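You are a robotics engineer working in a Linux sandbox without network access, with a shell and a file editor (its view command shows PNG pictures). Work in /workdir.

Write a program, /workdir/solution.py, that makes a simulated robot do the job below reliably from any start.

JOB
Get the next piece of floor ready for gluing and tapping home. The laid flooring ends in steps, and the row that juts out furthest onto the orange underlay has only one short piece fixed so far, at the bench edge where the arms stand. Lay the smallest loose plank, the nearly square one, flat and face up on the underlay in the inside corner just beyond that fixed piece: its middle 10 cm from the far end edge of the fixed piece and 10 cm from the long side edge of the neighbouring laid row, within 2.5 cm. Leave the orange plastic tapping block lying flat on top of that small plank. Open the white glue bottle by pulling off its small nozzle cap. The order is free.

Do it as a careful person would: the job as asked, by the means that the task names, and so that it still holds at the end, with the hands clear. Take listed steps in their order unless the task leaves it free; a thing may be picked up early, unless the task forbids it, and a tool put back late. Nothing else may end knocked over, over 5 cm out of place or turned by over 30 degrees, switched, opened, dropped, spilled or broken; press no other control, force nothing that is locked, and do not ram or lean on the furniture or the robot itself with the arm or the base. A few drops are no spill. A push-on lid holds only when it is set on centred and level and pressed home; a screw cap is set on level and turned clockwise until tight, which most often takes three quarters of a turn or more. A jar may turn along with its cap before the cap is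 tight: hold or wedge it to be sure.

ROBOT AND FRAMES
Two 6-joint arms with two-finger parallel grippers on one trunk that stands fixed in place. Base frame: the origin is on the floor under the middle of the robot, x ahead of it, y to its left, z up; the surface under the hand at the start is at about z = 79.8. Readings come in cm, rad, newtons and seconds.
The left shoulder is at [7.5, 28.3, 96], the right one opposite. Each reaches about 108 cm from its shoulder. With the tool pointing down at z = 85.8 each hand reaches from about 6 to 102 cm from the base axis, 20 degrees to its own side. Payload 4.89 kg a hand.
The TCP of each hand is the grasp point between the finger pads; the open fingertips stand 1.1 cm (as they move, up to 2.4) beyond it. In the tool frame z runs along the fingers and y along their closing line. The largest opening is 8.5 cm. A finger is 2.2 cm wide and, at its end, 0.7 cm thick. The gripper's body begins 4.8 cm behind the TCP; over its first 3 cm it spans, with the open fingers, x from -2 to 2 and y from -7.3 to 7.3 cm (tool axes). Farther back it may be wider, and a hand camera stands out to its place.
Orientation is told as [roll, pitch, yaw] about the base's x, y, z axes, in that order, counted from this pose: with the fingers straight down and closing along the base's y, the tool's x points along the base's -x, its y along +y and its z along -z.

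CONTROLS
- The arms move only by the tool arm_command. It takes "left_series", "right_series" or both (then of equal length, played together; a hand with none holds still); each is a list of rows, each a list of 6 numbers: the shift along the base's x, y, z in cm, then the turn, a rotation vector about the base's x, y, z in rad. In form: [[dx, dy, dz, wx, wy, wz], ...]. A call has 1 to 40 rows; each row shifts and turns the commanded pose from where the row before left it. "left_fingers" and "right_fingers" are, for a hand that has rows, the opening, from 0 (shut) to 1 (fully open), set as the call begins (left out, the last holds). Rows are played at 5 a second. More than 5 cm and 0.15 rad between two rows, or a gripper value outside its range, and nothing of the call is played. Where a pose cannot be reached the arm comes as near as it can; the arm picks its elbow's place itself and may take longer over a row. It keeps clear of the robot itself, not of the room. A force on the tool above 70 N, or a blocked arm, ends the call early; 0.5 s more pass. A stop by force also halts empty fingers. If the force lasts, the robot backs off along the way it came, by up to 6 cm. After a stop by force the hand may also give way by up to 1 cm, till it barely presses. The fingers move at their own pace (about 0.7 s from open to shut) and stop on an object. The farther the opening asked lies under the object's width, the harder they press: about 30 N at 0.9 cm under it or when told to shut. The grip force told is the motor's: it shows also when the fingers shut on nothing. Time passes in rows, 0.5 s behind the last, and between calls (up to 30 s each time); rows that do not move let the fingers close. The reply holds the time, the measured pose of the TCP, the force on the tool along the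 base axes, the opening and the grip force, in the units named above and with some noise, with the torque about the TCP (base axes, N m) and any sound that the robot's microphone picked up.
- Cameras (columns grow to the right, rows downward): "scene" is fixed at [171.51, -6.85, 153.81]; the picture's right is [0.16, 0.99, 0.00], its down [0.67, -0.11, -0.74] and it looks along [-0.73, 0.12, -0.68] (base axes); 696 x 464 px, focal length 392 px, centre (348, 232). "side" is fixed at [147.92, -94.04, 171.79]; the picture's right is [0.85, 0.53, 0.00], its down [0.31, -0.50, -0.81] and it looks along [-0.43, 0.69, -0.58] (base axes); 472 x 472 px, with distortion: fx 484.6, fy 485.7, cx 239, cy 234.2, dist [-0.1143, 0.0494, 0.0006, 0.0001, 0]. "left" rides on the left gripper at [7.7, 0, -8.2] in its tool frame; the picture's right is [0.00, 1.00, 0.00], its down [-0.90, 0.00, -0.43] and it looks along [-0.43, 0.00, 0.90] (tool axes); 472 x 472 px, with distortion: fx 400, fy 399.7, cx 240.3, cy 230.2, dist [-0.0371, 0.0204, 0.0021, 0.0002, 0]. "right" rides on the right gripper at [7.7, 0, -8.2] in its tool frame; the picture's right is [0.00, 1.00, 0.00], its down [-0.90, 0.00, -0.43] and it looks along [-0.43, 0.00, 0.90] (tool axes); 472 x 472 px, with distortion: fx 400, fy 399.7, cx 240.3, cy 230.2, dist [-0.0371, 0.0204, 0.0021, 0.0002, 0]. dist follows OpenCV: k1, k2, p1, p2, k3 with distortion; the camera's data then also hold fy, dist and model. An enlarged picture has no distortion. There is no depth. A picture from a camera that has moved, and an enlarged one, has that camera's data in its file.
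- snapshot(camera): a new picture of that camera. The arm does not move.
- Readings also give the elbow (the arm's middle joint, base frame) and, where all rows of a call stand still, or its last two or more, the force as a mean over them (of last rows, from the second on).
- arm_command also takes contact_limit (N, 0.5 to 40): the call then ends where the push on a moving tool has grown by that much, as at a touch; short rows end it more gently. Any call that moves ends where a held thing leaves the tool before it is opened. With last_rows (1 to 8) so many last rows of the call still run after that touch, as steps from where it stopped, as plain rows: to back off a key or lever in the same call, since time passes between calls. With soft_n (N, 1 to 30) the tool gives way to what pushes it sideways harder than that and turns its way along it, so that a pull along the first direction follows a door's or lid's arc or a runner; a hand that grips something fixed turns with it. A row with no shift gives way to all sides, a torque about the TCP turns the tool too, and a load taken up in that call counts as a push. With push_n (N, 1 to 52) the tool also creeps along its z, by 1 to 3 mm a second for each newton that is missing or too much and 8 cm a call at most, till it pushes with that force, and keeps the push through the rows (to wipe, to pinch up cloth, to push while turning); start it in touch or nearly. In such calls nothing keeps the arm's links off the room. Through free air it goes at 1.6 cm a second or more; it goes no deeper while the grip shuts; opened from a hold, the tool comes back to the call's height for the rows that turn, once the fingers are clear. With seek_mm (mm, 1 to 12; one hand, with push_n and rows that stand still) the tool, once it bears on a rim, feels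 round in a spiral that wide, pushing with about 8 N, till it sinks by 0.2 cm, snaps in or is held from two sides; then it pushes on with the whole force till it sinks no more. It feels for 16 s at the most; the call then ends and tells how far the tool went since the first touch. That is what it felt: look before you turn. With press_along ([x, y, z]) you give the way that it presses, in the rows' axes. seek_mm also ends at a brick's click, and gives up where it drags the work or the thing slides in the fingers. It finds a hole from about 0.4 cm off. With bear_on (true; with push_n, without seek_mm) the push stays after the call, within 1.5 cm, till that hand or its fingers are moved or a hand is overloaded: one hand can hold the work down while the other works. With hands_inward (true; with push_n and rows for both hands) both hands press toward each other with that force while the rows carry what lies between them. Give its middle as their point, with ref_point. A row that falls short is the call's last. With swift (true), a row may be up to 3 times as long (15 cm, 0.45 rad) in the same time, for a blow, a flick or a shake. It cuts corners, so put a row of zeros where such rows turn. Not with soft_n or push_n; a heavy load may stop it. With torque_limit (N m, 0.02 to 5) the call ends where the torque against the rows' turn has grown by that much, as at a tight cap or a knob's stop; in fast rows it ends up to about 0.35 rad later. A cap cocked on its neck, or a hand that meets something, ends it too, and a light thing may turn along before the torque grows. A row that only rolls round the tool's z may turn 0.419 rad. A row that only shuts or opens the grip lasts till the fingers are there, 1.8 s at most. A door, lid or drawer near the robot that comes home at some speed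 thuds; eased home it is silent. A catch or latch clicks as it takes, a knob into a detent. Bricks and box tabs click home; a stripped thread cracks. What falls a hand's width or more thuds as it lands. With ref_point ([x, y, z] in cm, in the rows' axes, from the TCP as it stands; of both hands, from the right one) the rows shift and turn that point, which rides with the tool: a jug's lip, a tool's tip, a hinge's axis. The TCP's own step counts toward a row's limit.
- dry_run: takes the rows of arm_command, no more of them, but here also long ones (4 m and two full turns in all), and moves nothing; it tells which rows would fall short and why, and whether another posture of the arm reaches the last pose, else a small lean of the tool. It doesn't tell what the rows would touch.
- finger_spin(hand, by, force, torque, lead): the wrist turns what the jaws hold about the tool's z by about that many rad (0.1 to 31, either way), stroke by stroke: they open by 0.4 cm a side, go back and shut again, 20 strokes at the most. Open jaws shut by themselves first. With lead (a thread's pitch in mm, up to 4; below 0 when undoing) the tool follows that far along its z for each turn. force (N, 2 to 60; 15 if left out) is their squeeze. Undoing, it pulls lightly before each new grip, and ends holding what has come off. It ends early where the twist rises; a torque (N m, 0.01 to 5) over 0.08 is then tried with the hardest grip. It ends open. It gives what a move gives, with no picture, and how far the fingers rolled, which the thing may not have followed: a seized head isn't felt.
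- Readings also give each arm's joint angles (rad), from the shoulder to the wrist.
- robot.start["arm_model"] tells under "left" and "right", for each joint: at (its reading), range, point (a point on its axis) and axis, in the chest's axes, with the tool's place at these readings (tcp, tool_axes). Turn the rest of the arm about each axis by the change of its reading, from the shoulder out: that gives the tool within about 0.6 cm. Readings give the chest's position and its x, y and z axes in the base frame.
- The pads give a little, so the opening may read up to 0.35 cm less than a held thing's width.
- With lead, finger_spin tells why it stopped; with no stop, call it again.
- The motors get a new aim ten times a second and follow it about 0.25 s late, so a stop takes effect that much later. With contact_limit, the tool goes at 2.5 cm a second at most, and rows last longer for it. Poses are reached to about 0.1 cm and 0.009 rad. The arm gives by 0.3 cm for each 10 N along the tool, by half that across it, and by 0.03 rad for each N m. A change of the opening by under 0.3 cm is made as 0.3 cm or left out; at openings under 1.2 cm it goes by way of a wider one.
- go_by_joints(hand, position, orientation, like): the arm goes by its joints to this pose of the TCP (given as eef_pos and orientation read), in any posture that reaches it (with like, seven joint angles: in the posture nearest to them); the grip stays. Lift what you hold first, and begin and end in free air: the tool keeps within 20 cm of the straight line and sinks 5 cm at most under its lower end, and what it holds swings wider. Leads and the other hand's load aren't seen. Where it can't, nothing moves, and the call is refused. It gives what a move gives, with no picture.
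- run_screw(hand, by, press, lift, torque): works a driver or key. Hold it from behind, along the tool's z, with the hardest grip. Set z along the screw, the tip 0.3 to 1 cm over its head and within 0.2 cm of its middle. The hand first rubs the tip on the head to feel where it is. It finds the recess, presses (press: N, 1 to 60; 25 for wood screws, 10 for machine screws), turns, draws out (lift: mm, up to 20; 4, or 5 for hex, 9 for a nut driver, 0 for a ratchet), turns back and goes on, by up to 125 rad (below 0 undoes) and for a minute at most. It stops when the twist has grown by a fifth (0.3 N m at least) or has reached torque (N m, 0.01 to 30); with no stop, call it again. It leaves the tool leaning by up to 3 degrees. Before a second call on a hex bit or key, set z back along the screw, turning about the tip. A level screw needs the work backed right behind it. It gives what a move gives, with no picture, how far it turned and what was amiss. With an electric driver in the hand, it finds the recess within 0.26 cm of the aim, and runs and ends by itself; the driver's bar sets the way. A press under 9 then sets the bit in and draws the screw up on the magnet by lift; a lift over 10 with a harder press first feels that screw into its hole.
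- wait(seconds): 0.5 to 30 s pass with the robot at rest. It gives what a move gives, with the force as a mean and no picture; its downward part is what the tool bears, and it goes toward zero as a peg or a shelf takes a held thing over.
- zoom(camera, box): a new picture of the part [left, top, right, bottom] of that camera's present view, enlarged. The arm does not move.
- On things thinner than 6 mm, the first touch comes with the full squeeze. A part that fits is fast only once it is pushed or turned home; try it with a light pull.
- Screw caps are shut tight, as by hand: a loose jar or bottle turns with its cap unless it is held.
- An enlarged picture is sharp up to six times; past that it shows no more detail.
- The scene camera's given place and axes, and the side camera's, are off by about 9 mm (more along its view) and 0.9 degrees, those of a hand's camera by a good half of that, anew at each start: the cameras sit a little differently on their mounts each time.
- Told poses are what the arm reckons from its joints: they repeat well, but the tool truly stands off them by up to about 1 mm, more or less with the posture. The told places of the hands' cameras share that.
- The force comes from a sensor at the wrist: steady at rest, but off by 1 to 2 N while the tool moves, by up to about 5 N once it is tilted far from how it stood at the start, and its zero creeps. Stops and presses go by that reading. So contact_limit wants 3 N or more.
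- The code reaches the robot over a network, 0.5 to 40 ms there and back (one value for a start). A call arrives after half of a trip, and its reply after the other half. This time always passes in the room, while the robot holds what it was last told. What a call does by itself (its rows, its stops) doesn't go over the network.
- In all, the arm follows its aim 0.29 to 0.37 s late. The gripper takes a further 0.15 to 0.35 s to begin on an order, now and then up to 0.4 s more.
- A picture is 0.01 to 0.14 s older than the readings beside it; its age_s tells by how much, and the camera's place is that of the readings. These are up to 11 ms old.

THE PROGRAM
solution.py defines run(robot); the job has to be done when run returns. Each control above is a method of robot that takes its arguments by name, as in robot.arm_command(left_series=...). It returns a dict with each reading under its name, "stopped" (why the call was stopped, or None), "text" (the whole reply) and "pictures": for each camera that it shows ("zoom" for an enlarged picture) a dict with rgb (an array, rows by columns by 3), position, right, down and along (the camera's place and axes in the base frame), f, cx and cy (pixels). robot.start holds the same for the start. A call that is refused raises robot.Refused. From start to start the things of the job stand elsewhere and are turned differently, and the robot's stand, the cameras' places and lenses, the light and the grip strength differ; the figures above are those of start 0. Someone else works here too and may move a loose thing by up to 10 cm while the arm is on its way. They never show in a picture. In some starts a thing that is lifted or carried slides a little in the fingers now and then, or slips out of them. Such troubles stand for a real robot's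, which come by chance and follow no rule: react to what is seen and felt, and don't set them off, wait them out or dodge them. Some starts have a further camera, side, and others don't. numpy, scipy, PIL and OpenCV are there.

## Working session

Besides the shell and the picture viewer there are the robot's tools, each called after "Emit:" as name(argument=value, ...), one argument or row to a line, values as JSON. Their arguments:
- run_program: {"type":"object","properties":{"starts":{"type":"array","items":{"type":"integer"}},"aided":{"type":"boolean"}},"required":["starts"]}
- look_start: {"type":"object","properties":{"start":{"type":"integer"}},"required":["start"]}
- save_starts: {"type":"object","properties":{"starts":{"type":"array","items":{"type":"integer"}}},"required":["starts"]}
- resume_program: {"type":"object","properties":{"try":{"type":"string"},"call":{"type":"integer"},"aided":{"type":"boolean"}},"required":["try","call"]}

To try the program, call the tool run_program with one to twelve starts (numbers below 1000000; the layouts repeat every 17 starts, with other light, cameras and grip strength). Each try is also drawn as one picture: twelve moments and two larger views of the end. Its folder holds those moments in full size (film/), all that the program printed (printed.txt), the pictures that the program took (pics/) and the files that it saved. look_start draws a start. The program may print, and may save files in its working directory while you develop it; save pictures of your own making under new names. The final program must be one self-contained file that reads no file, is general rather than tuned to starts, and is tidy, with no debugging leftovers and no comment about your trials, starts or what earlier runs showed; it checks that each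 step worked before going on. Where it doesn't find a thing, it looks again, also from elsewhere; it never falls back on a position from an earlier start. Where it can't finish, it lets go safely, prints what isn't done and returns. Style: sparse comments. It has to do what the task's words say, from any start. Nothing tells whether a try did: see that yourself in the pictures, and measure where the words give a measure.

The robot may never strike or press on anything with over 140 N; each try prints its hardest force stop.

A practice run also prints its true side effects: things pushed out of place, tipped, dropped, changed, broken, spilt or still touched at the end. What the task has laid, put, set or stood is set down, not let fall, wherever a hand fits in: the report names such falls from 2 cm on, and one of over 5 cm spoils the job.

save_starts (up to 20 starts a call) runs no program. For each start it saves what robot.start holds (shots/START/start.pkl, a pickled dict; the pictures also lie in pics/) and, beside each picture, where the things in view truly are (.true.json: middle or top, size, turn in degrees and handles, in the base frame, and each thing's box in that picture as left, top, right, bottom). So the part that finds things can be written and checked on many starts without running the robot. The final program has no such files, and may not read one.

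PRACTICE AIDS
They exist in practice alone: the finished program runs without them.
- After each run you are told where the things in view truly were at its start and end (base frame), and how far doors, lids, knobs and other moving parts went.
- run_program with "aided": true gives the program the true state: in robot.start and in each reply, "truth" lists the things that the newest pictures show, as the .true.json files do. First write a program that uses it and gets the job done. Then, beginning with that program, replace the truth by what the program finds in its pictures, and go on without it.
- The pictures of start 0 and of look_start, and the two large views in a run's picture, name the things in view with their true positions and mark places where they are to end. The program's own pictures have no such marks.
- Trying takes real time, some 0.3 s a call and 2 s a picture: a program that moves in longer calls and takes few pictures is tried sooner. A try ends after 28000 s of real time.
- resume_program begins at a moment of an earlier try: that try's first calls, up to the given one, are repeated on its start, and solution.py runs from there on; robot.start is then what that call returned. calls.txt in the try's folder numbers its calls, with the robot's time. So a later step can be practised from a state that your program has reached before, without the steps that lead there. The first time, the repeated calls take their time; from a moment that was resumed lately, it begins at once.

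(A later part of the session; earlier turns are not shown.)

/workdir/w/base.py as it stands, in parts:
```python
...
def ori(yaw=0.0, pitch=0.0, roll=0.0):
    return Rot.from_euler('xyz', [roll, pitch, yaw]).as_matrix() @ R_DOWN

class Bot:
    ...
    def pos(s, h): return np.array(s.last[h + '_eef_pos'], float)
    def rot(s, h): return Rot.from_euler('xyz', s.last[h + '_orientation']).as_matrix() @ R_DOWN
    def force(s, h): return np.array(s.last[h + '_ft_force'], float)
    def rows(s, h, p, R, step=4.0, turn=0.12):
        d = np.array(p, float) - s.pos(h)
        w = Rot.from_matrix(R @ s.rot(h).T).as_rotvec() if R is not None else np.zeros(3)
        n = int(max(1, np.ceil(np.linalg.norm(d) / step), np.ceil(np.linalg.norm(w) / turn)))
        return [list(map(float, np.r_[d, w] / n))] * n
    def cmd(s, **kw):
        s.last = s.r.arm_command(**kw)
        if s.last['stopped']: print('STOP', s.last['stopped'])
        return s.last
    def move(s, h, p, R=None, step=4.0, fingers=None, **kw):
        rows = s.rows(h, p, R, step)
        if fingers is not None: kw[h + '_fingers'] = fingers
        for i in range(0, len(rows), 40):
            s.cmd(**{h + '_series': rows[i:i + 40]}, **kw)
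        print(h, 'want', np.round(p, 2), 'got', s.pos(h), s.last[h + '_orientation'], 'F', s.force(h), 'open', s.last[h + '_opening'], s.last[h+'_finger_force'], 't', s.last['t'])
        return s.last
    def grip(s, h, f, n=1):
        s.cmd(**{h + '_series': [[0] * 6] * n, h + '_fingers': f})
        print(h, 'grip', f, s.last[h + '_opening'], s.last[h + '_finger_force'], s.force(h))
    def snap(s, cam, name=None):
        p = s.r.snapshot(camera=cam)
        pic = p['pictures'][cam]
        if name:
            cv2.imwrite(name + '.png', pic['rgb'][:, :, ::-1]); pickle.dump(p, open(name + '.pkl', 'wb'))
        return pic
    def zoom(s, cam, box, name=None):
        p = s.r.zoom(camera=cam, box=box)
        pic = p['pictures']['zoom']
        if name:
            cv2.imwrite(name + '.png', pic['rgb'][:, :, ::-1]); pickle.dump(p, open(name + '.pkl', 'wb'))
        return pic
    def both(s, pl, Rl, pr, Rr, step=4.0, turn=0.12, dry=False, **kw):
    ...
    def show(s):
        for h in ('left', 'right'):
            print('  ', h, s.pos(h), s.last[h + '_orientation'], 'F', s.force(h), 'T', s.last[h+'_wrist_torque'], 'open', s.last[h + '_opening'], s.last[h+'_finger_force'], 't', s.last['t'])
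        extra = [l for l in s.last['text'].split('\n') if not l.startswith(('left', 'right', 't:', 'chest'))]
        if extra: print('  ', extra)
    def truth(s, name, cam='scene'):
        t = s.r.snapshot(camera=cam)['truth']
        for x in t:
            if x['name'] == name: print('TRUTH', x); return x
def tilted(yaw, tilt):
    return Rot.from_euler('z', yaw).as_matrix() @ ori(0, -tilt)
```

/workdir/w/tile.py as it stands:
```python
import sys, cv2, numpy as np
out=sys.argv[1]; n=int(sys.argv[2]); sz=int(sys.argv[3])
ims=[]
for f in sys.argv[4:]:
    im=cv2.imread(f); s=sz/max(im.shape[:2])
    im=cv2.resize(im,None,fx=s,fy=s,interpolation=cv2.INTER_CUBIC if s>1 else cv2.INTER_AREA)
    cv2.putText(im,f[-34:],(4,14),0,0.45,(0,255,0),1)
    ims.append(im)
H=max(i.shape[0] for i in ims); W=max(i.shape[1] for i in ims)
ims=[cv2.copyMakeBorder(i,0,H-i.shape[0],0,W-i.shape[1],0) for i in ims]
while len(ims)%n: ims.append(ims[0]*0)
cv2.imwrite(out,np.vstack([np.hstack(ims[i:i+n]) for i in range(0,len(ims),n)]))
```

```bash
cd /workdir/runs/003_start0; head -30 printed.txt | cut -c1-400; python3 ../../w/tile.py ../../w/t.png 3 500 b0.png b1.png b2.png b3.png b4.png b2l.png
```

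```text
left want [25.  21.3 95. ] got [24.93 21.28 95.02] [0.002, -0.209, 0.005] F [ 0.2 -0.3 -0.2] open 5.91 0.0 t 2.4
right want [ 55   5 100] got [ 54.99   4.98 100.05] [0.002, 0.0, 1.602] F [ 0.3  0.2 -0.2] open 5.91 0.1 t 5.9
right want [46.  21.3 95. ] got [46.07 21.38 94.98] [0.0, -0.209, 3.138] F [-0.3  0.  -0.2] open 5.91 0.0 t 9.2
   left [24.83 21.27 84.61] [0.0, -0.208, -0.005] F [ 0.3 -0.4 -0.2] T [0.08, 0.04, 0.01] open 5.91 0.0 t 10.5
   right [45.79 21.27 83.96] [0.0, -0.211, 3.136] F [ 0.6  0.5 -0.4] T [-0.07, 0.08, 0.02] open 5.91 0.1 t 10.5
STOP stopped in row 5 (right hand): the force on the tool changed by as much as was asked; the commanded pose now lies on the row's line, as far along as the tool got
right want [45.8 21.3 77. ] got [45.79 21.29 80.38] [0.0, -0.209, 3.136] F [0.2 0.4 1.1] open 5.91 0.2 t 12.9
   left [24.81 21.28 84.6 ] [0.0, -0.208, -0.005] F [ 0.  -0.4 -0.4] T [0.09, 0.0, 0.01] open 5.91 0.1 t 12.9
   right [45.79 21.29 80.38] [0.0, -0.209, 3.136] F [0.2 0.4 1.1] T [0.0, -0.01, -0.01] open 5.91 0.2 t 12.9
   ["stopped in row 5 (right hand): the force on the tool changed by as much as was asked; the commanded pose now lies on the row's line, as far along as the tool got"]
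right want [45.8  21.3  80.78] got [45.79 21.26 80.78] [-0.002, -0.209, 3.136] F [-0.1  0.7  0. ] open 5.91 0.0 t 13.8
left want [25.3 21.3 77. ] got [24.8  21.29 84.39] [0.0, -0.208, -0.005] F [ 0.2 -0.2 -0.4] open 5.91 0.0 t 14.8
   left [24.8  21.29 84.39] [0.0, -0.208, -0.005] F [ 0.2 -0.2 -0.4] T [0.06, 0.05, 0.01] open 5.91 0.0 t 14.8
   right [45.79 21.26 80.78] [-0.002, -0.209, 3.136] F [-0.2  0.6 -0.3] T [-0.11, -0.01, -0.01] open 5.91 0.1 t 14.8
left want [25.3  21.3  84.79] got [25.32 21.3  84.81] [0.0, -0.208, -0.004] F [ 0.3 -0.3 -0.7] open 5.91 0.1 t 15.7
   left [27.77 21.29 84.3 ] [0.0, -0.208, -0.005] F [-0.2 -0.2 -0.5] T [0.04, -0.03, 0.01] open 5.91 0.1 t 18.0
   right [43.33 21.27 81.28] [-0.002, -0.209, 3.136] F [ 0.5  0.  -0.2] T [0.0, 0.02, -0.03] open 5.91 0.2 t 18.0
TRUTH {'name': 'short plank', 'centre': [34.6, 21.3, 79.0], 'size': [15.5, 11.7, 1.5], 'yaw': 180.0, 'tilt': 0, 'foot_top_z': [78.3, 79.8]}
   left [29.26 21.3  86.47] [0.0, -0.208, -0.005] F [ 0.1 -0.2 -0.9] T [0.05, 0.03, -0.01] open 5.91 0.0 t 19.8
   right [41.83 21.29 84.01] [-0.002, -0.209, 3.136] F [ 0.4  0.5 -0.5] T [-0.08, 0.09, -0.02] open 5.91 0.1 t 19.8
TRUTH {'name': 'short plank', 'centre': [34.5, 21.3, 79.0], 'size': [15.5, 11.7, 1.5], 'yaw': 180.0, 'tilt': 0, 'foot_top_z': [78.3, 79.8]}
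   left [29.25 21.3  86.47] [0.0, -0.208, -0.005] F [ 0.  -0.3 -0.6] T [0.06, 0.05, -0.02] open 5.91 0.1 t 22.3
   right [41.84 21.28 84.02] [-0.002, -0.209, 3.136] F [ 0.4  0.5 -0.4] T [-0.07, 0.07, -0.01] open 5.91 0.1 t 22.3
   left [56.64  4.9  85.93] [0.0, -0.211, -0.003] F [-2.1  0.3 -0.5] T [-0.04, -0.19, -0.03] open 5.91 0.1 t 27.1
   right [63.24  4.86 84.68] [-0.003, -0.217, 3.136] F [ 2.6  0.1 -0.5] T [-0.02, 0.29, 0.02] open 5.91 0.1 t 27.1
TRUTH {'name': 'short plank', 'centre': [34.5, 21.3, 79.0], 'size': [15.5, 11.7, 1.5], 'yaw': 180.0, 'tilt': 0, 'foot_top_z': [78.3, 79.8]}
   left [56.86  4.85 83.48] [0.0, -0.235, -0.007] F [-9.7 -1.2  1.5] T [0.07, -0.93, -0.02] open 5.91 0.0 t 28.8
   right [62.97  4.78 82.23] [-0.002, -0.236, 3.135] F [ 9.9  1.  -1.5] T [-0.02, 0.97, -0.03] open 5.91 0.1 t 28.8
TRUTH {'name': 'short plank', 'centre': [34.5, 21.3, 79.0], 'size': [15.5, 11.7, 1.5], 'yaw': 180.0, 'tilt': 0, 'foot_top_z': [78.3, 79.8]}
   left [56.79  4.87 83.35] [0.0, -0.213, -0.005] F [-1.1 -1.1  0.2] T [0.14, -0.08, -0.02] open 5.91 0.2 t 29.8
```

View /workdir/w/t.png

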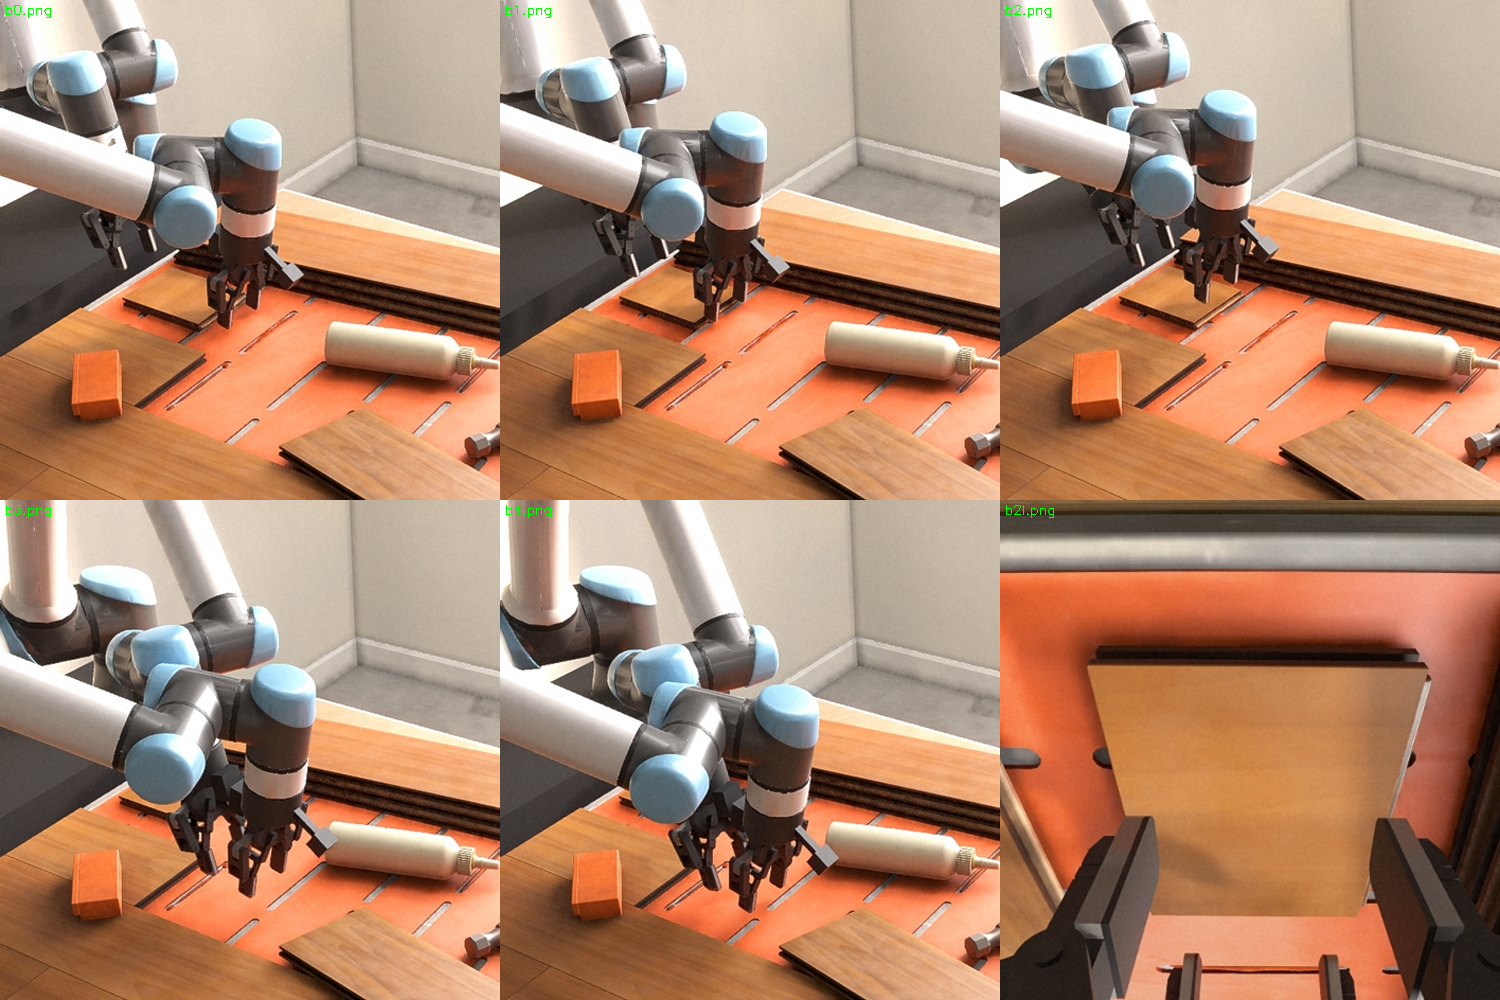

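```bash
cd /workdir; cat >> w/base.py <<'E'
def path_rows(b, h, wps):
    p, R = b.pos(h), b.rot(h); rows = []
    for q, Q in wps:
        rows.append(list(map(float, np.r_[np.array(q) - p, Rot.from_matrix(Q @ R.T).as_rotvec()])))
        p, R = np.array(q, float), Q
    return rows
E
cat w/base.py > solution.py; cat >> solution.py <<'E'
import time
def run(robot):
    b = Bot(robot)
    T = {t['name']: t for t in robot.start['truth']}
    c = np.array(T['short plank']['centre']); c[2] = 80.7
    g = c + [24.5, -16.3, 0]
    up = np.array([0, 0, 1.])
    def pose(c, side, half, tilt, cam_out):
        u = np.array([np.cos(side), np.sin(side), 0])
        tilt = np.radians(tilt)
        if cam_out: R = tilted(side + np.pi, tilt)
        else: R = tilted(side, -tilt)
        return c + u * (half + 1.1 + 2 * np.sin(tilt)), R
    def test(name, L, Rr, half):
        W = {}
        for h, (side, tilt, out, yaw) in (('left', L), ('right', Rr)):
            p, R = pose(c, side, half, tilt, out); q, _ = pose(g, side, half, tilt, out)
            W[h] = [(b.pos(h), ori(yaw / 2)), (b.pos(h), ori(yaw)), (p + 12 * up, R), (p, R), (p + 2.5 * up, R), ((p + q) / 2 + 2.5 * up, R), (q + 2.5 * up, R), (q, R)]
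        t0 = time.time()
        r = robot.dry_run(left_series=path_rows(b, 'left', W['left']), right_series=path_rows(b, 'right', W['right']))
        print('==', name, L, Rr, round(time.time() - t0, 2)); print(r['text'])
        return r
    pi = np.pi
    r = test('Lnear out', (pi, 12, True, 0), (0, 12, True, pi), 7.75)
    print(r.keys())
    test('Lnear in', (pi, 5, False, -pi), (0, 12, True, pi), 7.75)
    test('Lnear in', (pi, 0, False, -pi), (0, 12, True, pi), 7.75)
    test('Rnear in', (0, 12, True, -pi), (pi, 5, False, pi), 7.75)
    test('Rnear in', (0, 20, True, -pi), (pi, 0, False, pi), 7.75)
    test('Rnear out', (0, 20, True, -pi), (pi, 0, True, 0), 7.75)
    test('Rnear out, L in', (0, 20, False, 0), (pi, 0, True, 0), 7.75)
    test('y', (pi / 2, 0, True, -pi / 2), (-pi / 2, 0, True, pi / 2), 5.85)
    test('y', (pi / 2, 0, True, -pi / 2), (-pi / 2, 12, True, pi / 2), 5.85)
E
```

```text
(no output)
```

Emit:
run_program(
  starts=[2],
  aided=true,
)

```text
start 2: the program ran to its end; ended at 0 s after 9 calls; force stops 0; side effects: none; picture: runs/004_start2/film.png
truly, at the start (base frame, cm): short plank middle [30.3, 21.2, 79.0], turned 180.0 degrees; next row top [89.8, 4.0, 78.3], turned -90.0 degrees; tapping block middle [35.1, -0.1, 81.3], turned -178.0 degrees; floor glue bottle middle [70.0, 22.8, 81.3], turned -73.0 degrees; full plank middle [65.5, 44.2, 82.0], turned -82.0 degrees; full plank middle [65.1, 43.3, 80.5], turned -83.0 degrees; full plank middle [64.7, 42.4, 79.0], turned -84.0 degrees; nozzle cap middle [80.7, 26.1, 81.3], turned -73.0 degrees
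truly, at the end (base frame, cm): short plank middle [30.3, 21.2, 79.0], turned 180.0 degrees; next row top [89.8, 4.0, 78.3], turned -90.0 degrees; tapping block middle [35.1, -0.1, 81.3], turned -178.0 degrees; floor glue bottle middle [70.0, 22.8, 81.3], turned -73.0 degrees; full plank middle [65.5, 44.2, 82.0], turned -82.0 degrees; full plank middle [65.1, 43.3, 80.5], turned -83.0 degrees; full plank middle [64.7, 42.4, 79.0], turned -84.0 degrees; nozzle cap middle [80.7, 26.1, 81.3], turned -73.0 degrees
== Lnear out (3.141592653589793, 12, True, 0) (0, 12, True, 3.141592653589793) 0.2
left hand would fall short: row 4, 5 (row 4: the arm would meet the robot's body; short by 6.0 cm and 0.0 rad; another posture of the arm reaches the last pose)
dict_keys(['stopped', 'text', 'left hand would fall short', 'truth', 'pictures'])
== Lnear in (3.141592653589793, 5, False, -3.141592653589793) (0, 12, True, 3.141592653589793) 0.19
left hand would fall short: row 2, 3, 4, 5 (row 2: joint 6 at its end (1 is at the shoulder); short by 0.2 cm and 0.436 rad; another posture of the arm reaches the last pose)
== Lnear in (3.141592653589793, 0, False, -3.141592653589793) (0, 12, True, 3.141592653589793) 0.23
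left hand would fall short: row 2, 3 (row 2: joint 6 at its end (1 is at the shoulder); short by 0.2 cm and 0.436 rad; another posture of the arm reaches the last pose)
== Rnear in (0, 12, True, -3.141592653589793) (3.141592653589793, 5, False, 3.141592653589793) 0.21
left hand would fall short: row 2, 3 (row 2: joint 6 at its end (1 is at the shoulder); short by 0.2 cm and 0.436 rad; another posture of the arm reaches the last pose)
== Rnear in (0, 20, True, -3.141592653589793) (3.141592653589793, 0, False, 3.141592653589793) 0.17
left hand would fall short: row 2, 3 (row 2: joint 6 at its end (1 is at the shoulder); short by 0.2 cm and 0.436 rad; another posture of the arm reaches the last pose)
== Rnear out (0, 20, True, -3.141592653589793) (3.141592653589793, 0, True, 0) 0.15
left hand would fall short: row 2, 3 (row 2: joint 6 at its end (1 is at the shoulder); short by 0.2 cm and 0.436 rad; another posture of the arm reaches the last pose)
== Rnear out, L in (0, 20, False, 0) (3.141592653589793, 0, True, 0) 0.09
every row is in reach
== y (1.5707963267948966, 0, True, -1.5707963267948966) (-1.5707963267948966, 0, True, 1.5707963267948966) 0.1
every row is in reach
== y (1.5707963267948966, 0, True, -1.5707963267948966) (-1.5707963267948966, 12, True, 1.5707963267948966) 0.1
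every row is in reach
```

```bash
cd /workdir; cat runs/004*/printed.txt
```

```text
== Lnear out (3.141592653589793, 12, True, 0) (0, 12, True, 3.141592653589793) 0.2
left hand would fall short: row 4, 5 (row 4: the arm would meet the robot's body; short by 6.0 cm and 0.0 rad; another posture of the arm reaches the last pose)
dict_keys(['stopped', 'text', 'left hand would fall short', 'truth', 'pictures'])
== Lnear in (3.141592653589793, 5, False, -3.141592653589793) (0, 12, True, 3.141592653589793) 0.19
left hand would fall short: row 2, 3, 4, 5 (row 2: joint 6 at its end (1 is at the shoulder); short by 0.2 cm and 0.436 rad; another posture of the arm reaches the last pose)
== Lnear in (3.141592653589793, 0, False, -3.141592653589793) (0, 12, True, 3.141592653589793) 0.23
left hand would fall short: row 2, 3 (row 2: joint 6 at its end (1 is at the shoulder); short by 0.2 cm and 0.436 rad; another posture of the arm reaches the last pose)
== Rnear in (0, 12, True, -3.141592653589793) (3.141592653589793, 5, False, 3.141592653589793) 0.21
left hand would fall short: row 2, 3 (row 2: joint 6 at its end (1 is at the shoulder); short by 0.2 cm and 0.436 rad; another posture of the arm reaches the last pose)
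== Rnear in (0, 20, True, -3.141592653589793) (3.141592653589793, 0, False, 3.141592653589793) 0.17
left hand would fall short: row 2, 3 (row 2: joint 6 at its end (1 is at the shoulder); short by 0.2 cm and 0.436 rad; another posture of the arm reaches the last pose)
== Rnear out (0, 20, True, -3.141592653589793) (3.141592653589793, 0, True, 0) 0.15
left hand would fall short: row 2, 3 (row 2: joint 6 at its end (1 is at the shoulder); short by 0.2 cm and 0.436 rad; another posture of the arm reaches the last pose)
== Rnear out, L in (0, 20, False, 0) (3.141592653589793, 0, True, 0) 0.09
every row is in reach
== y (1.5707963267948966, 0, True, -1.5707963267948966) (-1.5707963267948966, 0, True, 1.5707963267948966) 0.1
every row is in reach
== y (1.5707963267948966, 0, True, -1.5707963267948966) (-1.5707963267948966, 12, True, 1.5707963267948966) 0.1
every row is in reach
```

```bash
cd /workdir; cat w/base.py > solution.py; cat >> solution.py <<'E'

def run(robot):
    b = Bot(robot)
    T = {t['name']: t for t in robot.start['truth']}
    cx, cy, _ = T['short plank']['centre']
    Rl, Rr = tilted(0, -np.radians(14)), tilted(0, np.radians(2))
    xl, xr = cx + 7.75 + 1.6 + 1, cx - 7.75 - 1.2 - 1
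    b.move('left', [xl + 3, cy, 95], Rl, fingers=0.7)
    b.move('right', [xr, -5, 100], Rr, fingers=0.7)
    b.move('right', [xr, cy, 95], Rr)
    b.both([xl, cy, 82.5], Rl, [xr, cy, 82.5], Rr)
    for h in ('left', 'right'):
        b.move(h, b.pos(h) - [0, 0, 4], None, step=0.3, contact_limit=4)
        b.move(h, b.pos(h) + [0, 0, 0.35], None)
    b.zoom('side', [60, 90, 260, 260], 'b0')
    b.both(b.pos('left') + [-0.8, 0, 0], None, b.pos('right') + [0.8, 0, 0], None)
    z = [[0] * 6]
    b.cmd(left_series=z * 8, right_series=z * 8, hands_inward=True, push_n=12); b.show()
    b.truth('short plank')
    b.zoom('side', [60, 90, 260, 260], 'b1')
    up = [[0, 0, 0.5, 0, 0, 0]] * 5
    b.cmd(left_series=up, right_series=up, hands_inward=True, push_n=12); b.show()
    b.truth('short plank')
    b.last = robot.wait(seconds=2); b.show()
    b.zoom('side', [60, 90, 260, 260], 'b2')
    b.snap('left', 'b2l'); b.snap('right', 'b2r')
    go = [[24.5 / 20, -16.3 / 20, 0, 0, 0, 0]] * 20
    b.cmd(left_series=go, right_series=go, hands_inward=True, push_n=12); b.show()
    b.truth('short plank')
    b.zoom('side', [60, 90, 260, 260], 'b3')
    dn = [[0, 0, -0.5, 0, 0, 0]] * 5
    b.cmd(left_series=dn, right_series=dn, hands_inward=True, push_n=12); b.show()
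    b.truth('short plank')
    b.zoom('side', [60, 90, 260, 260], 'b4')
    b.cmd(left_series=[[1.0, 0, 0, 0, 0, 0]], right_series=[[-0.5, 0, 0, 0, 0, 0]]); b.show()
    b.cmd(left_series=[[0, 0, 2, 0, 0, 0]] * 7, right_series=[[0, 0, 2, 0, 0, 0]] * 7); b.show()
    b.truth('short plank')
    c = np.array(T['floor glue bottle']['centre']); cap = np.array(T['nozzle cap']['centre'])
    u = (cap - c) / np.linalg.norm(cap - c); yaw = np.arctan2(u[1], u[0])
    Rl = tilted(yaw, -np.radians(12)); Rr = tilted(yaw, np.radians(10))
    b.move('left', cap + [0, 0, 12], Rl, fingers=0.5)
    g = c - 5 * u
    b.move('right', g + [0, 0, 12], Rr, fingers=1)
    b.move('right', g + [0, 0, 0.3], Rr, step=1.5)
    b.grip('right', 0.68); b.grip('right', 0.68, 3)
    b.move('left', cap + 0.3 * u + [0, 0, 1.0], Rl, step=1.5)
    b.snap('left', 'c0l')
    b.grip('left', 0.0); b.grip('left', 0.0, 3)
    b.snap('left', 'c1l'); b.zoom('side', [150, 90, 350, 260], 'c1')
    for i in range(10):
        b.cmd(left_series=[list(np.r_[u * 0.25, 0, 0, 0])]); b.show()
    b.move('left', b.pos('left') + 2 * u, None)
    b.snap('left', 'c2l'); b.zoom('side', [150, 90, 350, 260], 'c2')
    b.truth('nozzle cap'); b.truth('floor glue bottle')
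    b.grip('right', 1)
    b.move('right', g + [0, 0, 12], Rr)
    b.move('left', b.pos('left') - [0, 0, 4], None, step=0.3, contact_limit=4)
    b.grip('left', 0.5)
    b.move('left', b.pos('left') + [0, 0, 10], None)
    b.last = robot.wait(seconds=20)
    b.snap('left', 'c3l'); b.zoom('side', [150, 90, 350, 260], 'c3')
E
```

```text
(no output)
```

Emit:
run_program(
  starts=[2],
  aided=true,
)

```text
start 2: the program ran to its end; ended at 81 s after 62 calls; force stops 0; side effects: none; picture: runs/005_start2/film.png
truly, at the start (base frame, cm): short plank middle [30.3, 21.2, 79.0], turned 180.0 degrees; next row top [89.8, 4.0, 78.3], turned -90.0 degrees; tapping block middle [35.1, -0.1, 81.3], turned -178.0 degrees; floor glue bottle middle [70.0, 22.8, 81.3], turned -73.0 degrees; full plank middle [65.5, 44.2, 82.0], turned -82.0 degrees; full plank middle [65.1, 43.3, 80.5], turned -83.0 degrees; full plank middle [64.7, 42.4, 79.0], turned -84.0 degrees; nozzle cap middle [80.7, 26.1, 81.3], turned -73.0 degrees
truly, at the end (base frame, cm): short plank middle [34.8, 18.4, 79.0], turned -179.0 degrees; next row top [89.8, 4.0, 78.3], turned -90.0 degrees; tapping block middle [35.1, -0.1, 81.3], turned -178.0 degrees; floor glue bottle middle [70.1, 22.8, 81.3], turned -73.0 degrees; nozzle cap middle [84.2, 26.5, 79.0], turned -75.0 degrees; claw hammer middle [100.9, 11.2, 79.7], turned 155.0 degrees; full plank middle [65.1, 43.3, 80.5], turned -83.0 degrees; full plank middle [64.7, 42.4, 79.0], turned -84.0 degrees; full plank middle [65.5, 44.2, 82.0], turned -82.0 degrees; cut plank middle [96.0, -2.2, 80.0], turned -102.0 degrees
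[0.  0.9 0.8] T [-0.13, -0.03, 0.01] open 1.59 29.3 t 48.0
   right [65.23 21.35 81.61] [0.003, -0.174, 0.3] F [-0.9 -0.2 -0.8] T [0.1, -0.35, 0.02] open 5.99 17.6 t 48.0
   left [82.2  26.56 82.28] [0.0, 0.213, 0.305] F [ 0.1  0.1 -0.1] T [-0.03, -0.01, -0.02] open 1.59 29.6 t 48.9
   right [65.23 21.35 81.6 ] [0.003, -0.174, 0.3] F [-1.2 -0.1 -0.4] T [-0.04, -0.11, -0.05] open 5.99 18.1 t 48.9
   left [82.4  26.67 82.28] [0.0, 0.211, 0.305] F [-0.2  0.8 -0.1] T [-0.12, -0.05, 0.01] open 1.59 29.5 t 49.7
   right [65.24 21.34 81.6 ] [0.003, -0.176, 0.3] F [ 0.6  1.1 -0.4] T [0.02, -0.3, 0.03] open 5.99 17.8 t 49.7
   left [82.64 26.7  82.29] [0.0, 0.211, 0.305] F [ 0.1  0.4 -0.8] T [-0.09, 0.01, -0.02] open 1.59 28.9 t 50.5
   right [65.23 21.34 81.61] [0.003, -0.176, 0.3] F [-1.2 -0.1 -0.2] T [0.02, -0.33, -0.03] open 5.99 17.7 t 50.5
   left [82.85 26.82 82.3 ] [0.0, 0.211, 0.305] F [ 0.   0.3 -0.3] T [-0.05, -0.01, -0.02] open 1.59 29.4 t 51.3
   right [65.24 21.35 81.6 ] [0.003, -0.176, 0.3] F [-0.9 -0.3  0.8] T [-0.15, 0.2, 0.02] open 5.99 17.8 t 51.3
   left [83.19 26.8  82.3 ] [0.0, 0.211, 0.305] F [0.3 0.5 0.4] T [-0.09, 0.01, 0.0] open 1.59 30.1 t 52.1
   right [65.24 21.35 81.6 ] [0.003, -0.174, 0.3] F [-0.2 -0.1  0.3] T [-0.07, 0.19, 0.02] open 5.99 17.9 t 52.1
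   left [83.36 26.94 82.31] [0.0, 0.213, 0.305] F [0.3 0.8 0.3] T [-0.12, 0.01, 0.0] open 1.59 29.9 t 52.9
   right [65.24 21.35 81.6 ] [0.003, -0.176, 0.3] F [ 0.   0.2 -0.9] T [-0.12, 0.19, 0.05] open 5.99 17.5 t 52.9
left want [85.27 27.53 82.31] got [85.26 27.48 82.29] [0.0, 0.211, 0.305] F [0.1 0.7 0.1] open 1.59 30.0 t 53.7
TRUTH {'name': 'nozzle cap', 'centre': [85.0, 27.4, 81.3], 'size': [1.7, 1.7, 2.7], 'yaw': -73.0, 'tilt': 90, 'foot_top_z': [80.3, 82.3]}
TRUTH {'name': 'floor glue bottle', 'centre': [70.1, 22.8, 81.3], 'size': [6.1, 6.1, 23.8], 'yaw': -73.0, 'tilt': 90, 'foot_top_z': [77.8, 84.8]}
right grip 1 8.53 0.1 [-0.2  0.3 -0.8]
right want [65.22 21.33 93.3 ] got [65.22 21.32 93.23] [0.003, -0.176, 0.3] F [-0.2  0.2 -1.3] open 8.53 0.0 t 56.4
STOP stopped in row 7 (left hand): the force on the tool changed by as much as was asked; the commanded pose now lies on the row's line, as far along as the tool got
left want [85.27 27.52 78.28] got [85.26 27.54 80.9 ] [0.0, 0.211, 0.305] F [-0.4  0.9  1.3] open 1.59 30.1 t 58.5
left grip 0.5 4.29 0.0 [-0.6  1.2  0.4]
left want [85.26 27.54 90.89] got [85.26 27.51 90.81] [0.0, 0.211, 0.305] F [ 0.3  0.8 -0.4] open 4.29 0.3 t 60.9
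```

```bash
cd /workdir/runs/005*; cut -c1-220 printed.txt; python3 ../../w/tile.py ../../w/t.png 4 450 b0.png b2.png b3.png b4.png b2l.png b2r.png c0l.png c1l.png c1.png c2l.png c2.png c3l.png
```

```text
left want [43.65 21.2  95.  ] got [43.5  21.22 94.99] [0.009, 0.245, 0.002] F [ 0.8  1.4 -0.4] open 5.91 0.0 t 2.0
right want [ 20.35  -5.   100.  ] got [20.36 -5.02 99.98] [-0.003, -0.033, -0.003] F [-0.2  0.   0. ] open 5.91 0.0 t 4.6
right want [20.35 21.2  95.  ] got [20.34 21.21 95.02] [-0.004, -0.038, 0.005] F [-0.6 -0.2  0. ] open 5.91 0.1 t 6.7
   left [40.64 21.24 82.53] [0.0, 0.246, 0.0] F [0.7 0.9 0. ] T [-0.14, 0.08, 0.01] open 5.91 0.0 t 8.1
   right [20.36 21.27 82.51] [0.005, -0.036, 0.004] F [0.  0.1 0.6] T [-0.02, 0.01, 0.0] open 5.91 0.1 t 8.1
STOP stopped in row 9 (left hand): the force on the tool changed by as much as was asked; the commanded pose now lies on the row's line, as far along as the tool got
left want [40.64 21.24 78.53] got [40.68 21.24 80.42] [0.0, 0.244, 0.0] F [0.4 0.6 0.2] open 5.91 0.0 t 10.5
left want [40.68 21.24 80.77] got [40.65 21.26 80.74] [0.0, 0.244, 0.0] F [-0.2  0.6 -1.1] open 5.91 0.0 t 11.3
STOP stopped in row 10 (right hand): the force on the tool changed by as much as was asked; the commanded pose now lies on the row's line, as far along as the tool got
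right want [20.37 21.25 78.52] got [20.38 21.32 80.22] [0.005, -0.036, 0.004] F [-0.5  0.5  0.3] open 5.91 0.5 t 13.8
right want [20.38 21.32 80.57] got [20.37 21.31 80.52] [0.005, -0.036, 0.004] F [-0.7  0.4 -0.1] open 5.91 0.0 t 14.6
   left [39.88 21.2  80.76] [0.0, 0.243, -0.002] F [ 0.8  0.9 -0.3] T [-0.12, 0.12, 0.01] open 5.91 0.2 t 15.5
   right [21.13 21.25 80.55] [0.007, -0.035, 0.003] F [-0.8 -0.1  0.1] T [0.01, -0.11, 0.01] open 5.91 0.1 t 15.5
   left [39.34 21.27 80.91] [0.0, 0.234, 0.002] F [11.8  1.5  2.4] T [-0.1, -0.01, 0.1] open 5.97 0.8 t 17.7
   right [21.63 21.25 80.53] [0.005, -0.026, 0.003] F [-12.    0.3  -0.4] T [-0.08, 0.04, -0.08] open 5.91 0.3 t 17.7
TRUTH {'name': 'short plank', 'centre': [30.6, 21.3, 79.0], 'size': [15.5, 11.7, 1.5], 'yaw': -180.0, 'tilt': 0, 'foot_top_z': [78.3, 79.8]}
   left [39.4  21.25 83.32] [-0.002, 0.232, 0.003] F [11.5  0.9 -1. ] T [-0.18, -0.19, 0.11] open 5.97 0.9 t 19.3
   right [21.69 21.23 82.96] [0.005, -0.025, 0.005] F [-11.9   0.   -1.7] T [0.04, 0.17, -0.08] open 5.91 0.6 t 19.3
TRUTH {'name': 'short plank', 'centre': [30.6, 21.2, 81.5], 'size': [15.5, 11.7, 1.5], 'yaw': -180.0, 'tilt': 0, 'foot_top_z': [80.7, 82.2]}
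   left [39.39 21.24 83.32] [-0.002, 0.232, 0.003] F [11.7  1.2 -1.3] T [-0.2, -0.19, 0.13] open 5.97 0.8 t 21.9
   right [21.68 21.24 82.97] [0.005, -0.025, 0.004] F [-11.8  -0.3  -1.5] T [0.06, 0.22, -0.07] open 5.91 0.2 t 21.9
   left [60.71  4.87 83.18] [0.0, 0.246, 0.0] F [ 0.3  0.9 -0.2] T [-0.12, 0.03, 0.0] open 5.91 0.1 t 26.6
   right [49.02  4.82 83.1 ] [0.007, -0.035, 0.003] F [-0.9  0.6  0. ] T [-0.08, -0.11, 0.0] open 5.91 0.0 t 26.6
TRUTH {'name': 'short plank', 'centre': [34.8, 18.4, 79.0], 'size': [15.5, 11.7, 1.5], 'yaw': -179.0, 'tilt': 0, 'foot_top_z': [78.3, 79.8]}
   left [60.4   4.91 80.79] [-0.002, 0.271, 0.002] F [ 9.8  0.7 -1. ] T [-0.1, 1.13, 0.05] open 5.91 0.0 t 28.3
   right [49.42  4.9  80.71] [0.007, -0.066, 0.003] F [-9.3  0.4  1.2] T [-0.06, -1.2, 0.0] open 5.91 0.0 t 28.3
TRUTH {'name': 'short plank', 'centre': [34.8, 18.4, 79.0], 'size': [15.5, 11.7, 1.5], 'yaw': -179.0, 'tilt': 0, 'foot_top_z': [78.3, 79.8]}
   left [61.14  4.85 80.73] [0.0, 0.246, 0.0] F [ 0.2  1.1 -0.4] T [-0.18, 0.02, 0.0] open 5.91 0.1 t 29.1
   right [49.2   4.89 80.62] [0.007, -0.038, 0.003] F [-0.2 -0.2 -0.2] T [0.04, -0.03, 0.01] open 5.91 0.1 t 29.1
   left [61.11  4.86 94.7 ] [0.0, 0.243, 0.0] F [ 0.9  0.8 -0.9] T [-0.11, 0.14, 0.0] open 5.91 0.0 t 31.1
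   right [49.17  4.79 94.61] [0.007, -0.037, 0.004] F [-0.5  0.4 -0.4] T [-0.05, -0.07, -0.02] open 5.91 0.0 t 31.1
TRUTH {'name': 'short plank', 'centre': [34.8, 18.4, 79.0], 'size': [15.5, 11.7, 1.5], 'yaw': -179.0, 'tilt': 0, 'foot_top_z': [78.3, 79.8]}
left want [80.7 26.1 93.3] got [80.74 26.12 93.31] [-0.002, 0.209, 0.297] F [ 0.6  0.9 -0.4] open 4.24 0.1 t 33.4
right want [65.22 21.33 93.3 ] got [65.22 21.33 93.26] [-0.005, -0.171, 0.302] F [-0.9  0.2 -0.5] open 8.53 0.1 t 35.3
right want [65.22 21.33 81.6 ] got [65.24 21.35 81.58] [0.004, -0.175, 0.3] F [-0.6  0.3 -0.5] open 8.53 0.0 t 37.5
right grip 0.68 5.99 17.8 [-1.5 -0.2  1. ]
right grip 0.68 5.99 17.6 [-0.3  0.   0.5]
left want [80.99 26.19 82.3 ] got [80.95 26.21 82.27] [0.0, 0.211, 0.304] F [0.  0.4 0.1] open 4.24 0.0 t 42.1
left grip 0.0 1.59 30.1 [0.5 1.2 0.8]
left grip 0.0 1.59 30.2 [0.3 0.9 0.8]
   left [81.11 26.23 82.25] [0.0, 0.215, 0.304] F [-5.  -1.1  1.7] T [-0.2, 0.06, 0.01] open 1.59 29.8 t 45.6
   right [65.41 21.39 81.59] [0.003, -0.176, 0.302] F [ 3.2  1.9 -0.5] T [-0.07, -0.12, 0.04] open 5.99 16.6 t 45.6
   left [81.5  26.35 82.26] [0.0, 0.211, 0.306] F [0.2 0.9 0.4] T [-0.13, -0.01, 0.01] open 1.59 29.8 t 46.4
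   right [65.24 21.33 81.61] [0.002, -0.174, 0.3] F [-1.6 -1.4  1.1] T [-0.04, 0.07, 0.09] open 5.99 17.4 t 46.4
   ['heard: pop']
   left [81.7  26.47 82.3 ] [0.0, 0.211, 0.304] F [0.2 0.2 0.2] T [-0.02, 0.0, -0.02] open 1.59 29.0 t 47.2
   right [65.23 21.34 81.61] [0.003, -0.176, 0.3] F [-1.6 -1.  -1. ] T [0.08, -0.32, -0.03] open 5.99 17.7 t 47.2
   left [81.91 26.45 82.29] [0.0, 0.211, 0.305] F [0.  0.9 0.8] T [-0.13, -0.03, 0.01] open 1.59 29.3 t 48.0
   right [65.23 21.35 81.61] [0.003, -0.174, 0.3] F [-0.9 -0.2 -0.8] T [0.1, -0.35, 0.02] open 5.99 17.6 t 48.0
   left [82.2  26.56 82.28] [0.0, 0.213, 0.305] F [ 0.1  0.1 -0.1] T [-0.03, -0.01, -0.02] open 1.59 29.6 t 48.9
   right [65.23 21.35 81.6 ] [0.003, -0.174, 0.3] F [-1.2 -0.1 -0.4] T [-0.04, -0.11, -0.05] open 5.99 18.1 t 48.9
   left [82.4  26.67 82.28] [0.0, 0.211, 0.305] F [-0.2  0.8 -0.1] T [-0.12, -0.05, 0.01] open 1.59 29.5 t 49.7
   right [65.24 21.34 81.6 ] [0.003, -0.176, 0.3] F [ 0.6  1.1 -0.4] T [0.02, -0.3, 0.03] open 5.99 17.8 t 49.7
   left [82.64 26.7  82.29] [0.0, 0.211, 0.305] F [ 0.1  0.4 -0.8] T [-0.09, 0.01, -0.02] open 1.59 28.9 t 50.5
   right [65.23 21.34 81.61] [0.003, -0.176, 0.3] F [-1.2 -0.1 -0.2] T [0.02, -0.33, -0.03] open 5.99 17.7 t 50.5
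   left [82.85 26.82 82.3 ] [0.0, 0.211, 0.305] F [ 0.   0.3 -0.3] T [-0.05, -0.01, -0.02] open 1.59 29.4 t 51.3
   right [65.24 21.35 81.6 ] [0.003, -0.176, 0.3] F [-0.9 -0.3  0.8] T [-0.15, 0.2, 0.02] open 5.99 17.8 t 51.3
   left [83.19 26.8  82.3 ] [0.0, 0.211, 0.305] F [0.3 0.5 0.4] T [-0.09, 0.01, 0.0] open 1.59 30.1 t 52.1
   right [65.24 21.35 81.6 ] [0.003, -0.174, 0.3] F [-0.2 -0.1  0.3] T [-0.07, 0.19, 0.02] open 5.99 17.9 t 52.1
   left [83.36 26.94 82.31] [0.0, 0.213, 0.305] F [0.3 0.8 0.3] T [-0.12, 0.01, 0.0] open 1.59 29.9 t 52.9
   right [65.24 21.35 81.6 ] [0.003, -0.176, 0.3] F [ 0.   0.2 -0.9] T [-0.12, 0.19, 0.05] open 5.99 17.5 t 52.9
left want [85.27 27.53 82.31] got [85.26 27.48 82.29] [0.0, 0.211, 0.305] F [0.1 0.7 0.1] open 1.59 30.0 t 53.7
TRUTH {'name': 'nozzle cap', 'centre': [85.0, 27.4, 81.3], 'size': [1.7, 1.7, 2.7], 'yaw': -73.0, 'tilt': 90, 'foot_top_z': [80.3, 82.3]}
TRUTH {'name': 'floor glue bottle', 'centre': [70.1, 22.8, 81.3], 'size': [6.1, 6.1, 23.8], 'yaw': -73.0, 'tilt': 90, 'foot_top_z': [77.8, 84.8]}
right grip 1 8.53 0.1 [-0.2  0.3 -0.8]
right want [65.22 21.33 93.3 ] got [65.22 21.32 93.23] [0.003, -0.176, 0.3] F [-0.2  0.2 -1.3] open 8.53 0.0 t 56.4
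STOP stopped in row 7 (left hand): the force on the tool changed by as much as was asked; the commanded pose now lies on the row's line, as far along as the tool got
left want [85.27 27.52 78.28] got [85.26 27.54 80.9 ] [0.0, 0.211, 0.305] F [-0.4  0.9  1.3] open 1.59 30.1 t 58.5
left grip 0.5 4.29 0.0 [-0.6  1.2  0.4]
left want [85.26 27.54 90.89] got [85.26 27.51 90.81] [0.0, 0.211, 0.305] F [ 0.3  0.8 -0.4] open 4.29 0.3 t 60.9
```

View /workdir/w/t.png

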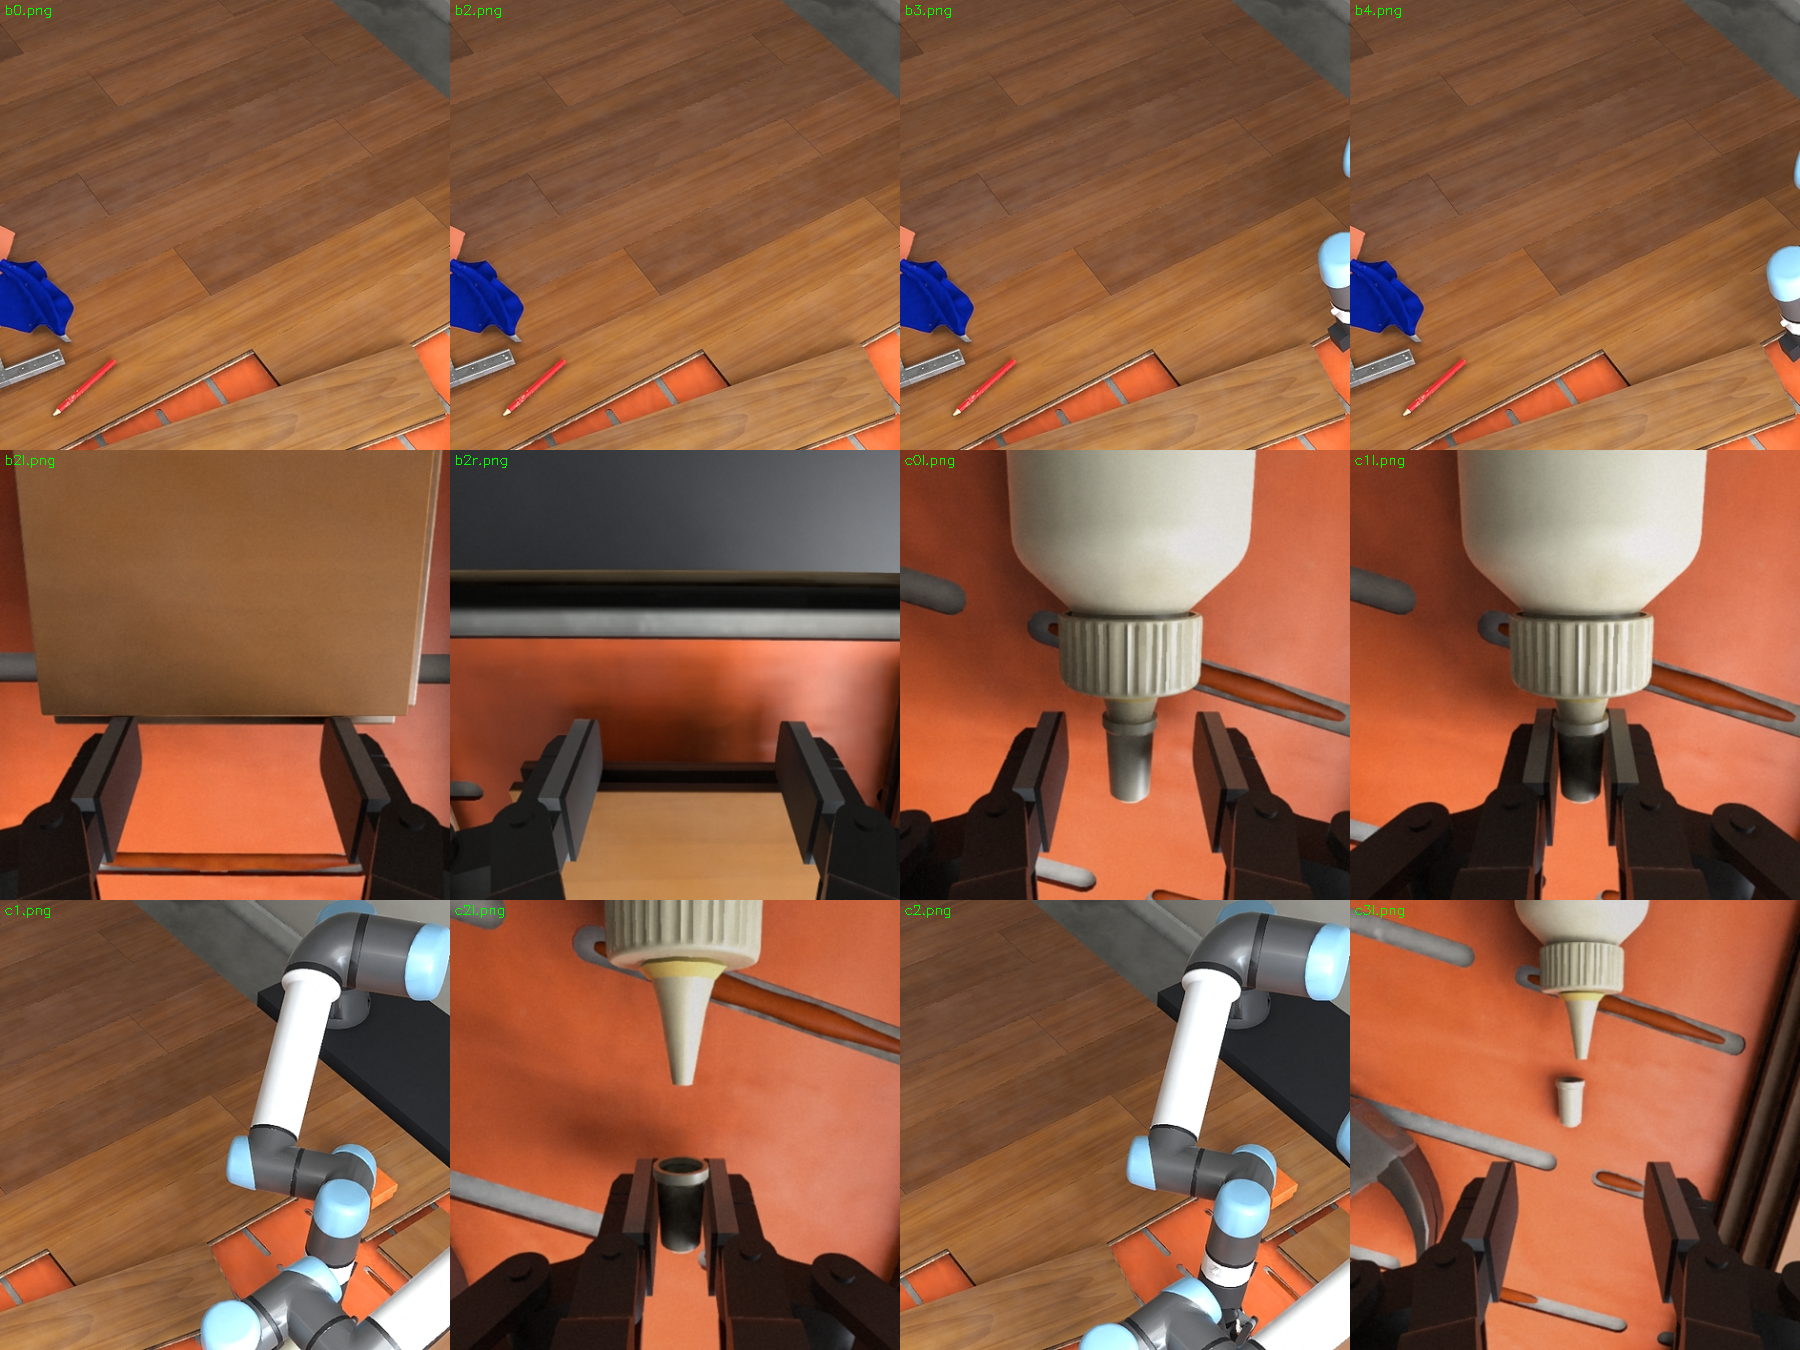

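```bash
cd /workdir; head -24 runs/005*/calls.txt; cat w/base.py > solution.py; cat >> solution.py <<'E'

def run(robot):
    b = Bot(robot)
    b.show()
    def F():
        print(b.last['t'], b.pos('left'), b.pos('right'), 'gap %.2f' % (b.pos('left')[0] - b.pos('right')[0]), b.force('left'), b.force('right'), b.last['stopped'], [l for l in b.last['text'].split('\n') if 'heard' in l])
    z = [[0] * 6]
    b.cmd(left_series=z * 5, right_series=z * 5, hands_inward=True, push_n=20); F()
    for i in range(10):
        go = [[24.5 / 50, -16.3 / 50, 0, 0, 0, 0]] * 5
        b.cmd(left_series=go, right_series=go); F()
    b.truth('short plank')
    for i in range(4):
        go = [[-24.5 / 50, 16.3 / 50, 0, 0, 0, 0]] * 10
        b.cmd(left_series=go, right_series=go, hands_inward=True, push_n=20); F()
    b.truth('short plank')
    go = [[24.5 / 20, -16.3 / 20, 0, 0, 0, 0]] * 16
    b.cmd(left_series=go, right_series=go); F()
    b.truth('short plank')
E
```

```text
1 2.0 s arm_command
2 4.6 s arm_command
3 6.7 s arm_command
4 8.1 s arm_command
5 10.5 s arm_command
6 11.3 s arm_command
7 13.8 s arm_command
8 14.6 s arm_command
9 14.6 s zoom
10 15.5 s arm_command
11 17.7 s arm_command
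12 17.7 s snapshot
13 17.7 s zoom
14 19.3 s arm_command
15 19.4 s snapshot
16 21.9 s wait
17 21.9 s zoom
18 21.9 s snapshot
19 22.0 s snapshot
20 26.6 s arm_command
21 26.6 s snapshot
22 26.6 s zoom
23 28.3 s arm_command
24 28.3 s snapshot
```

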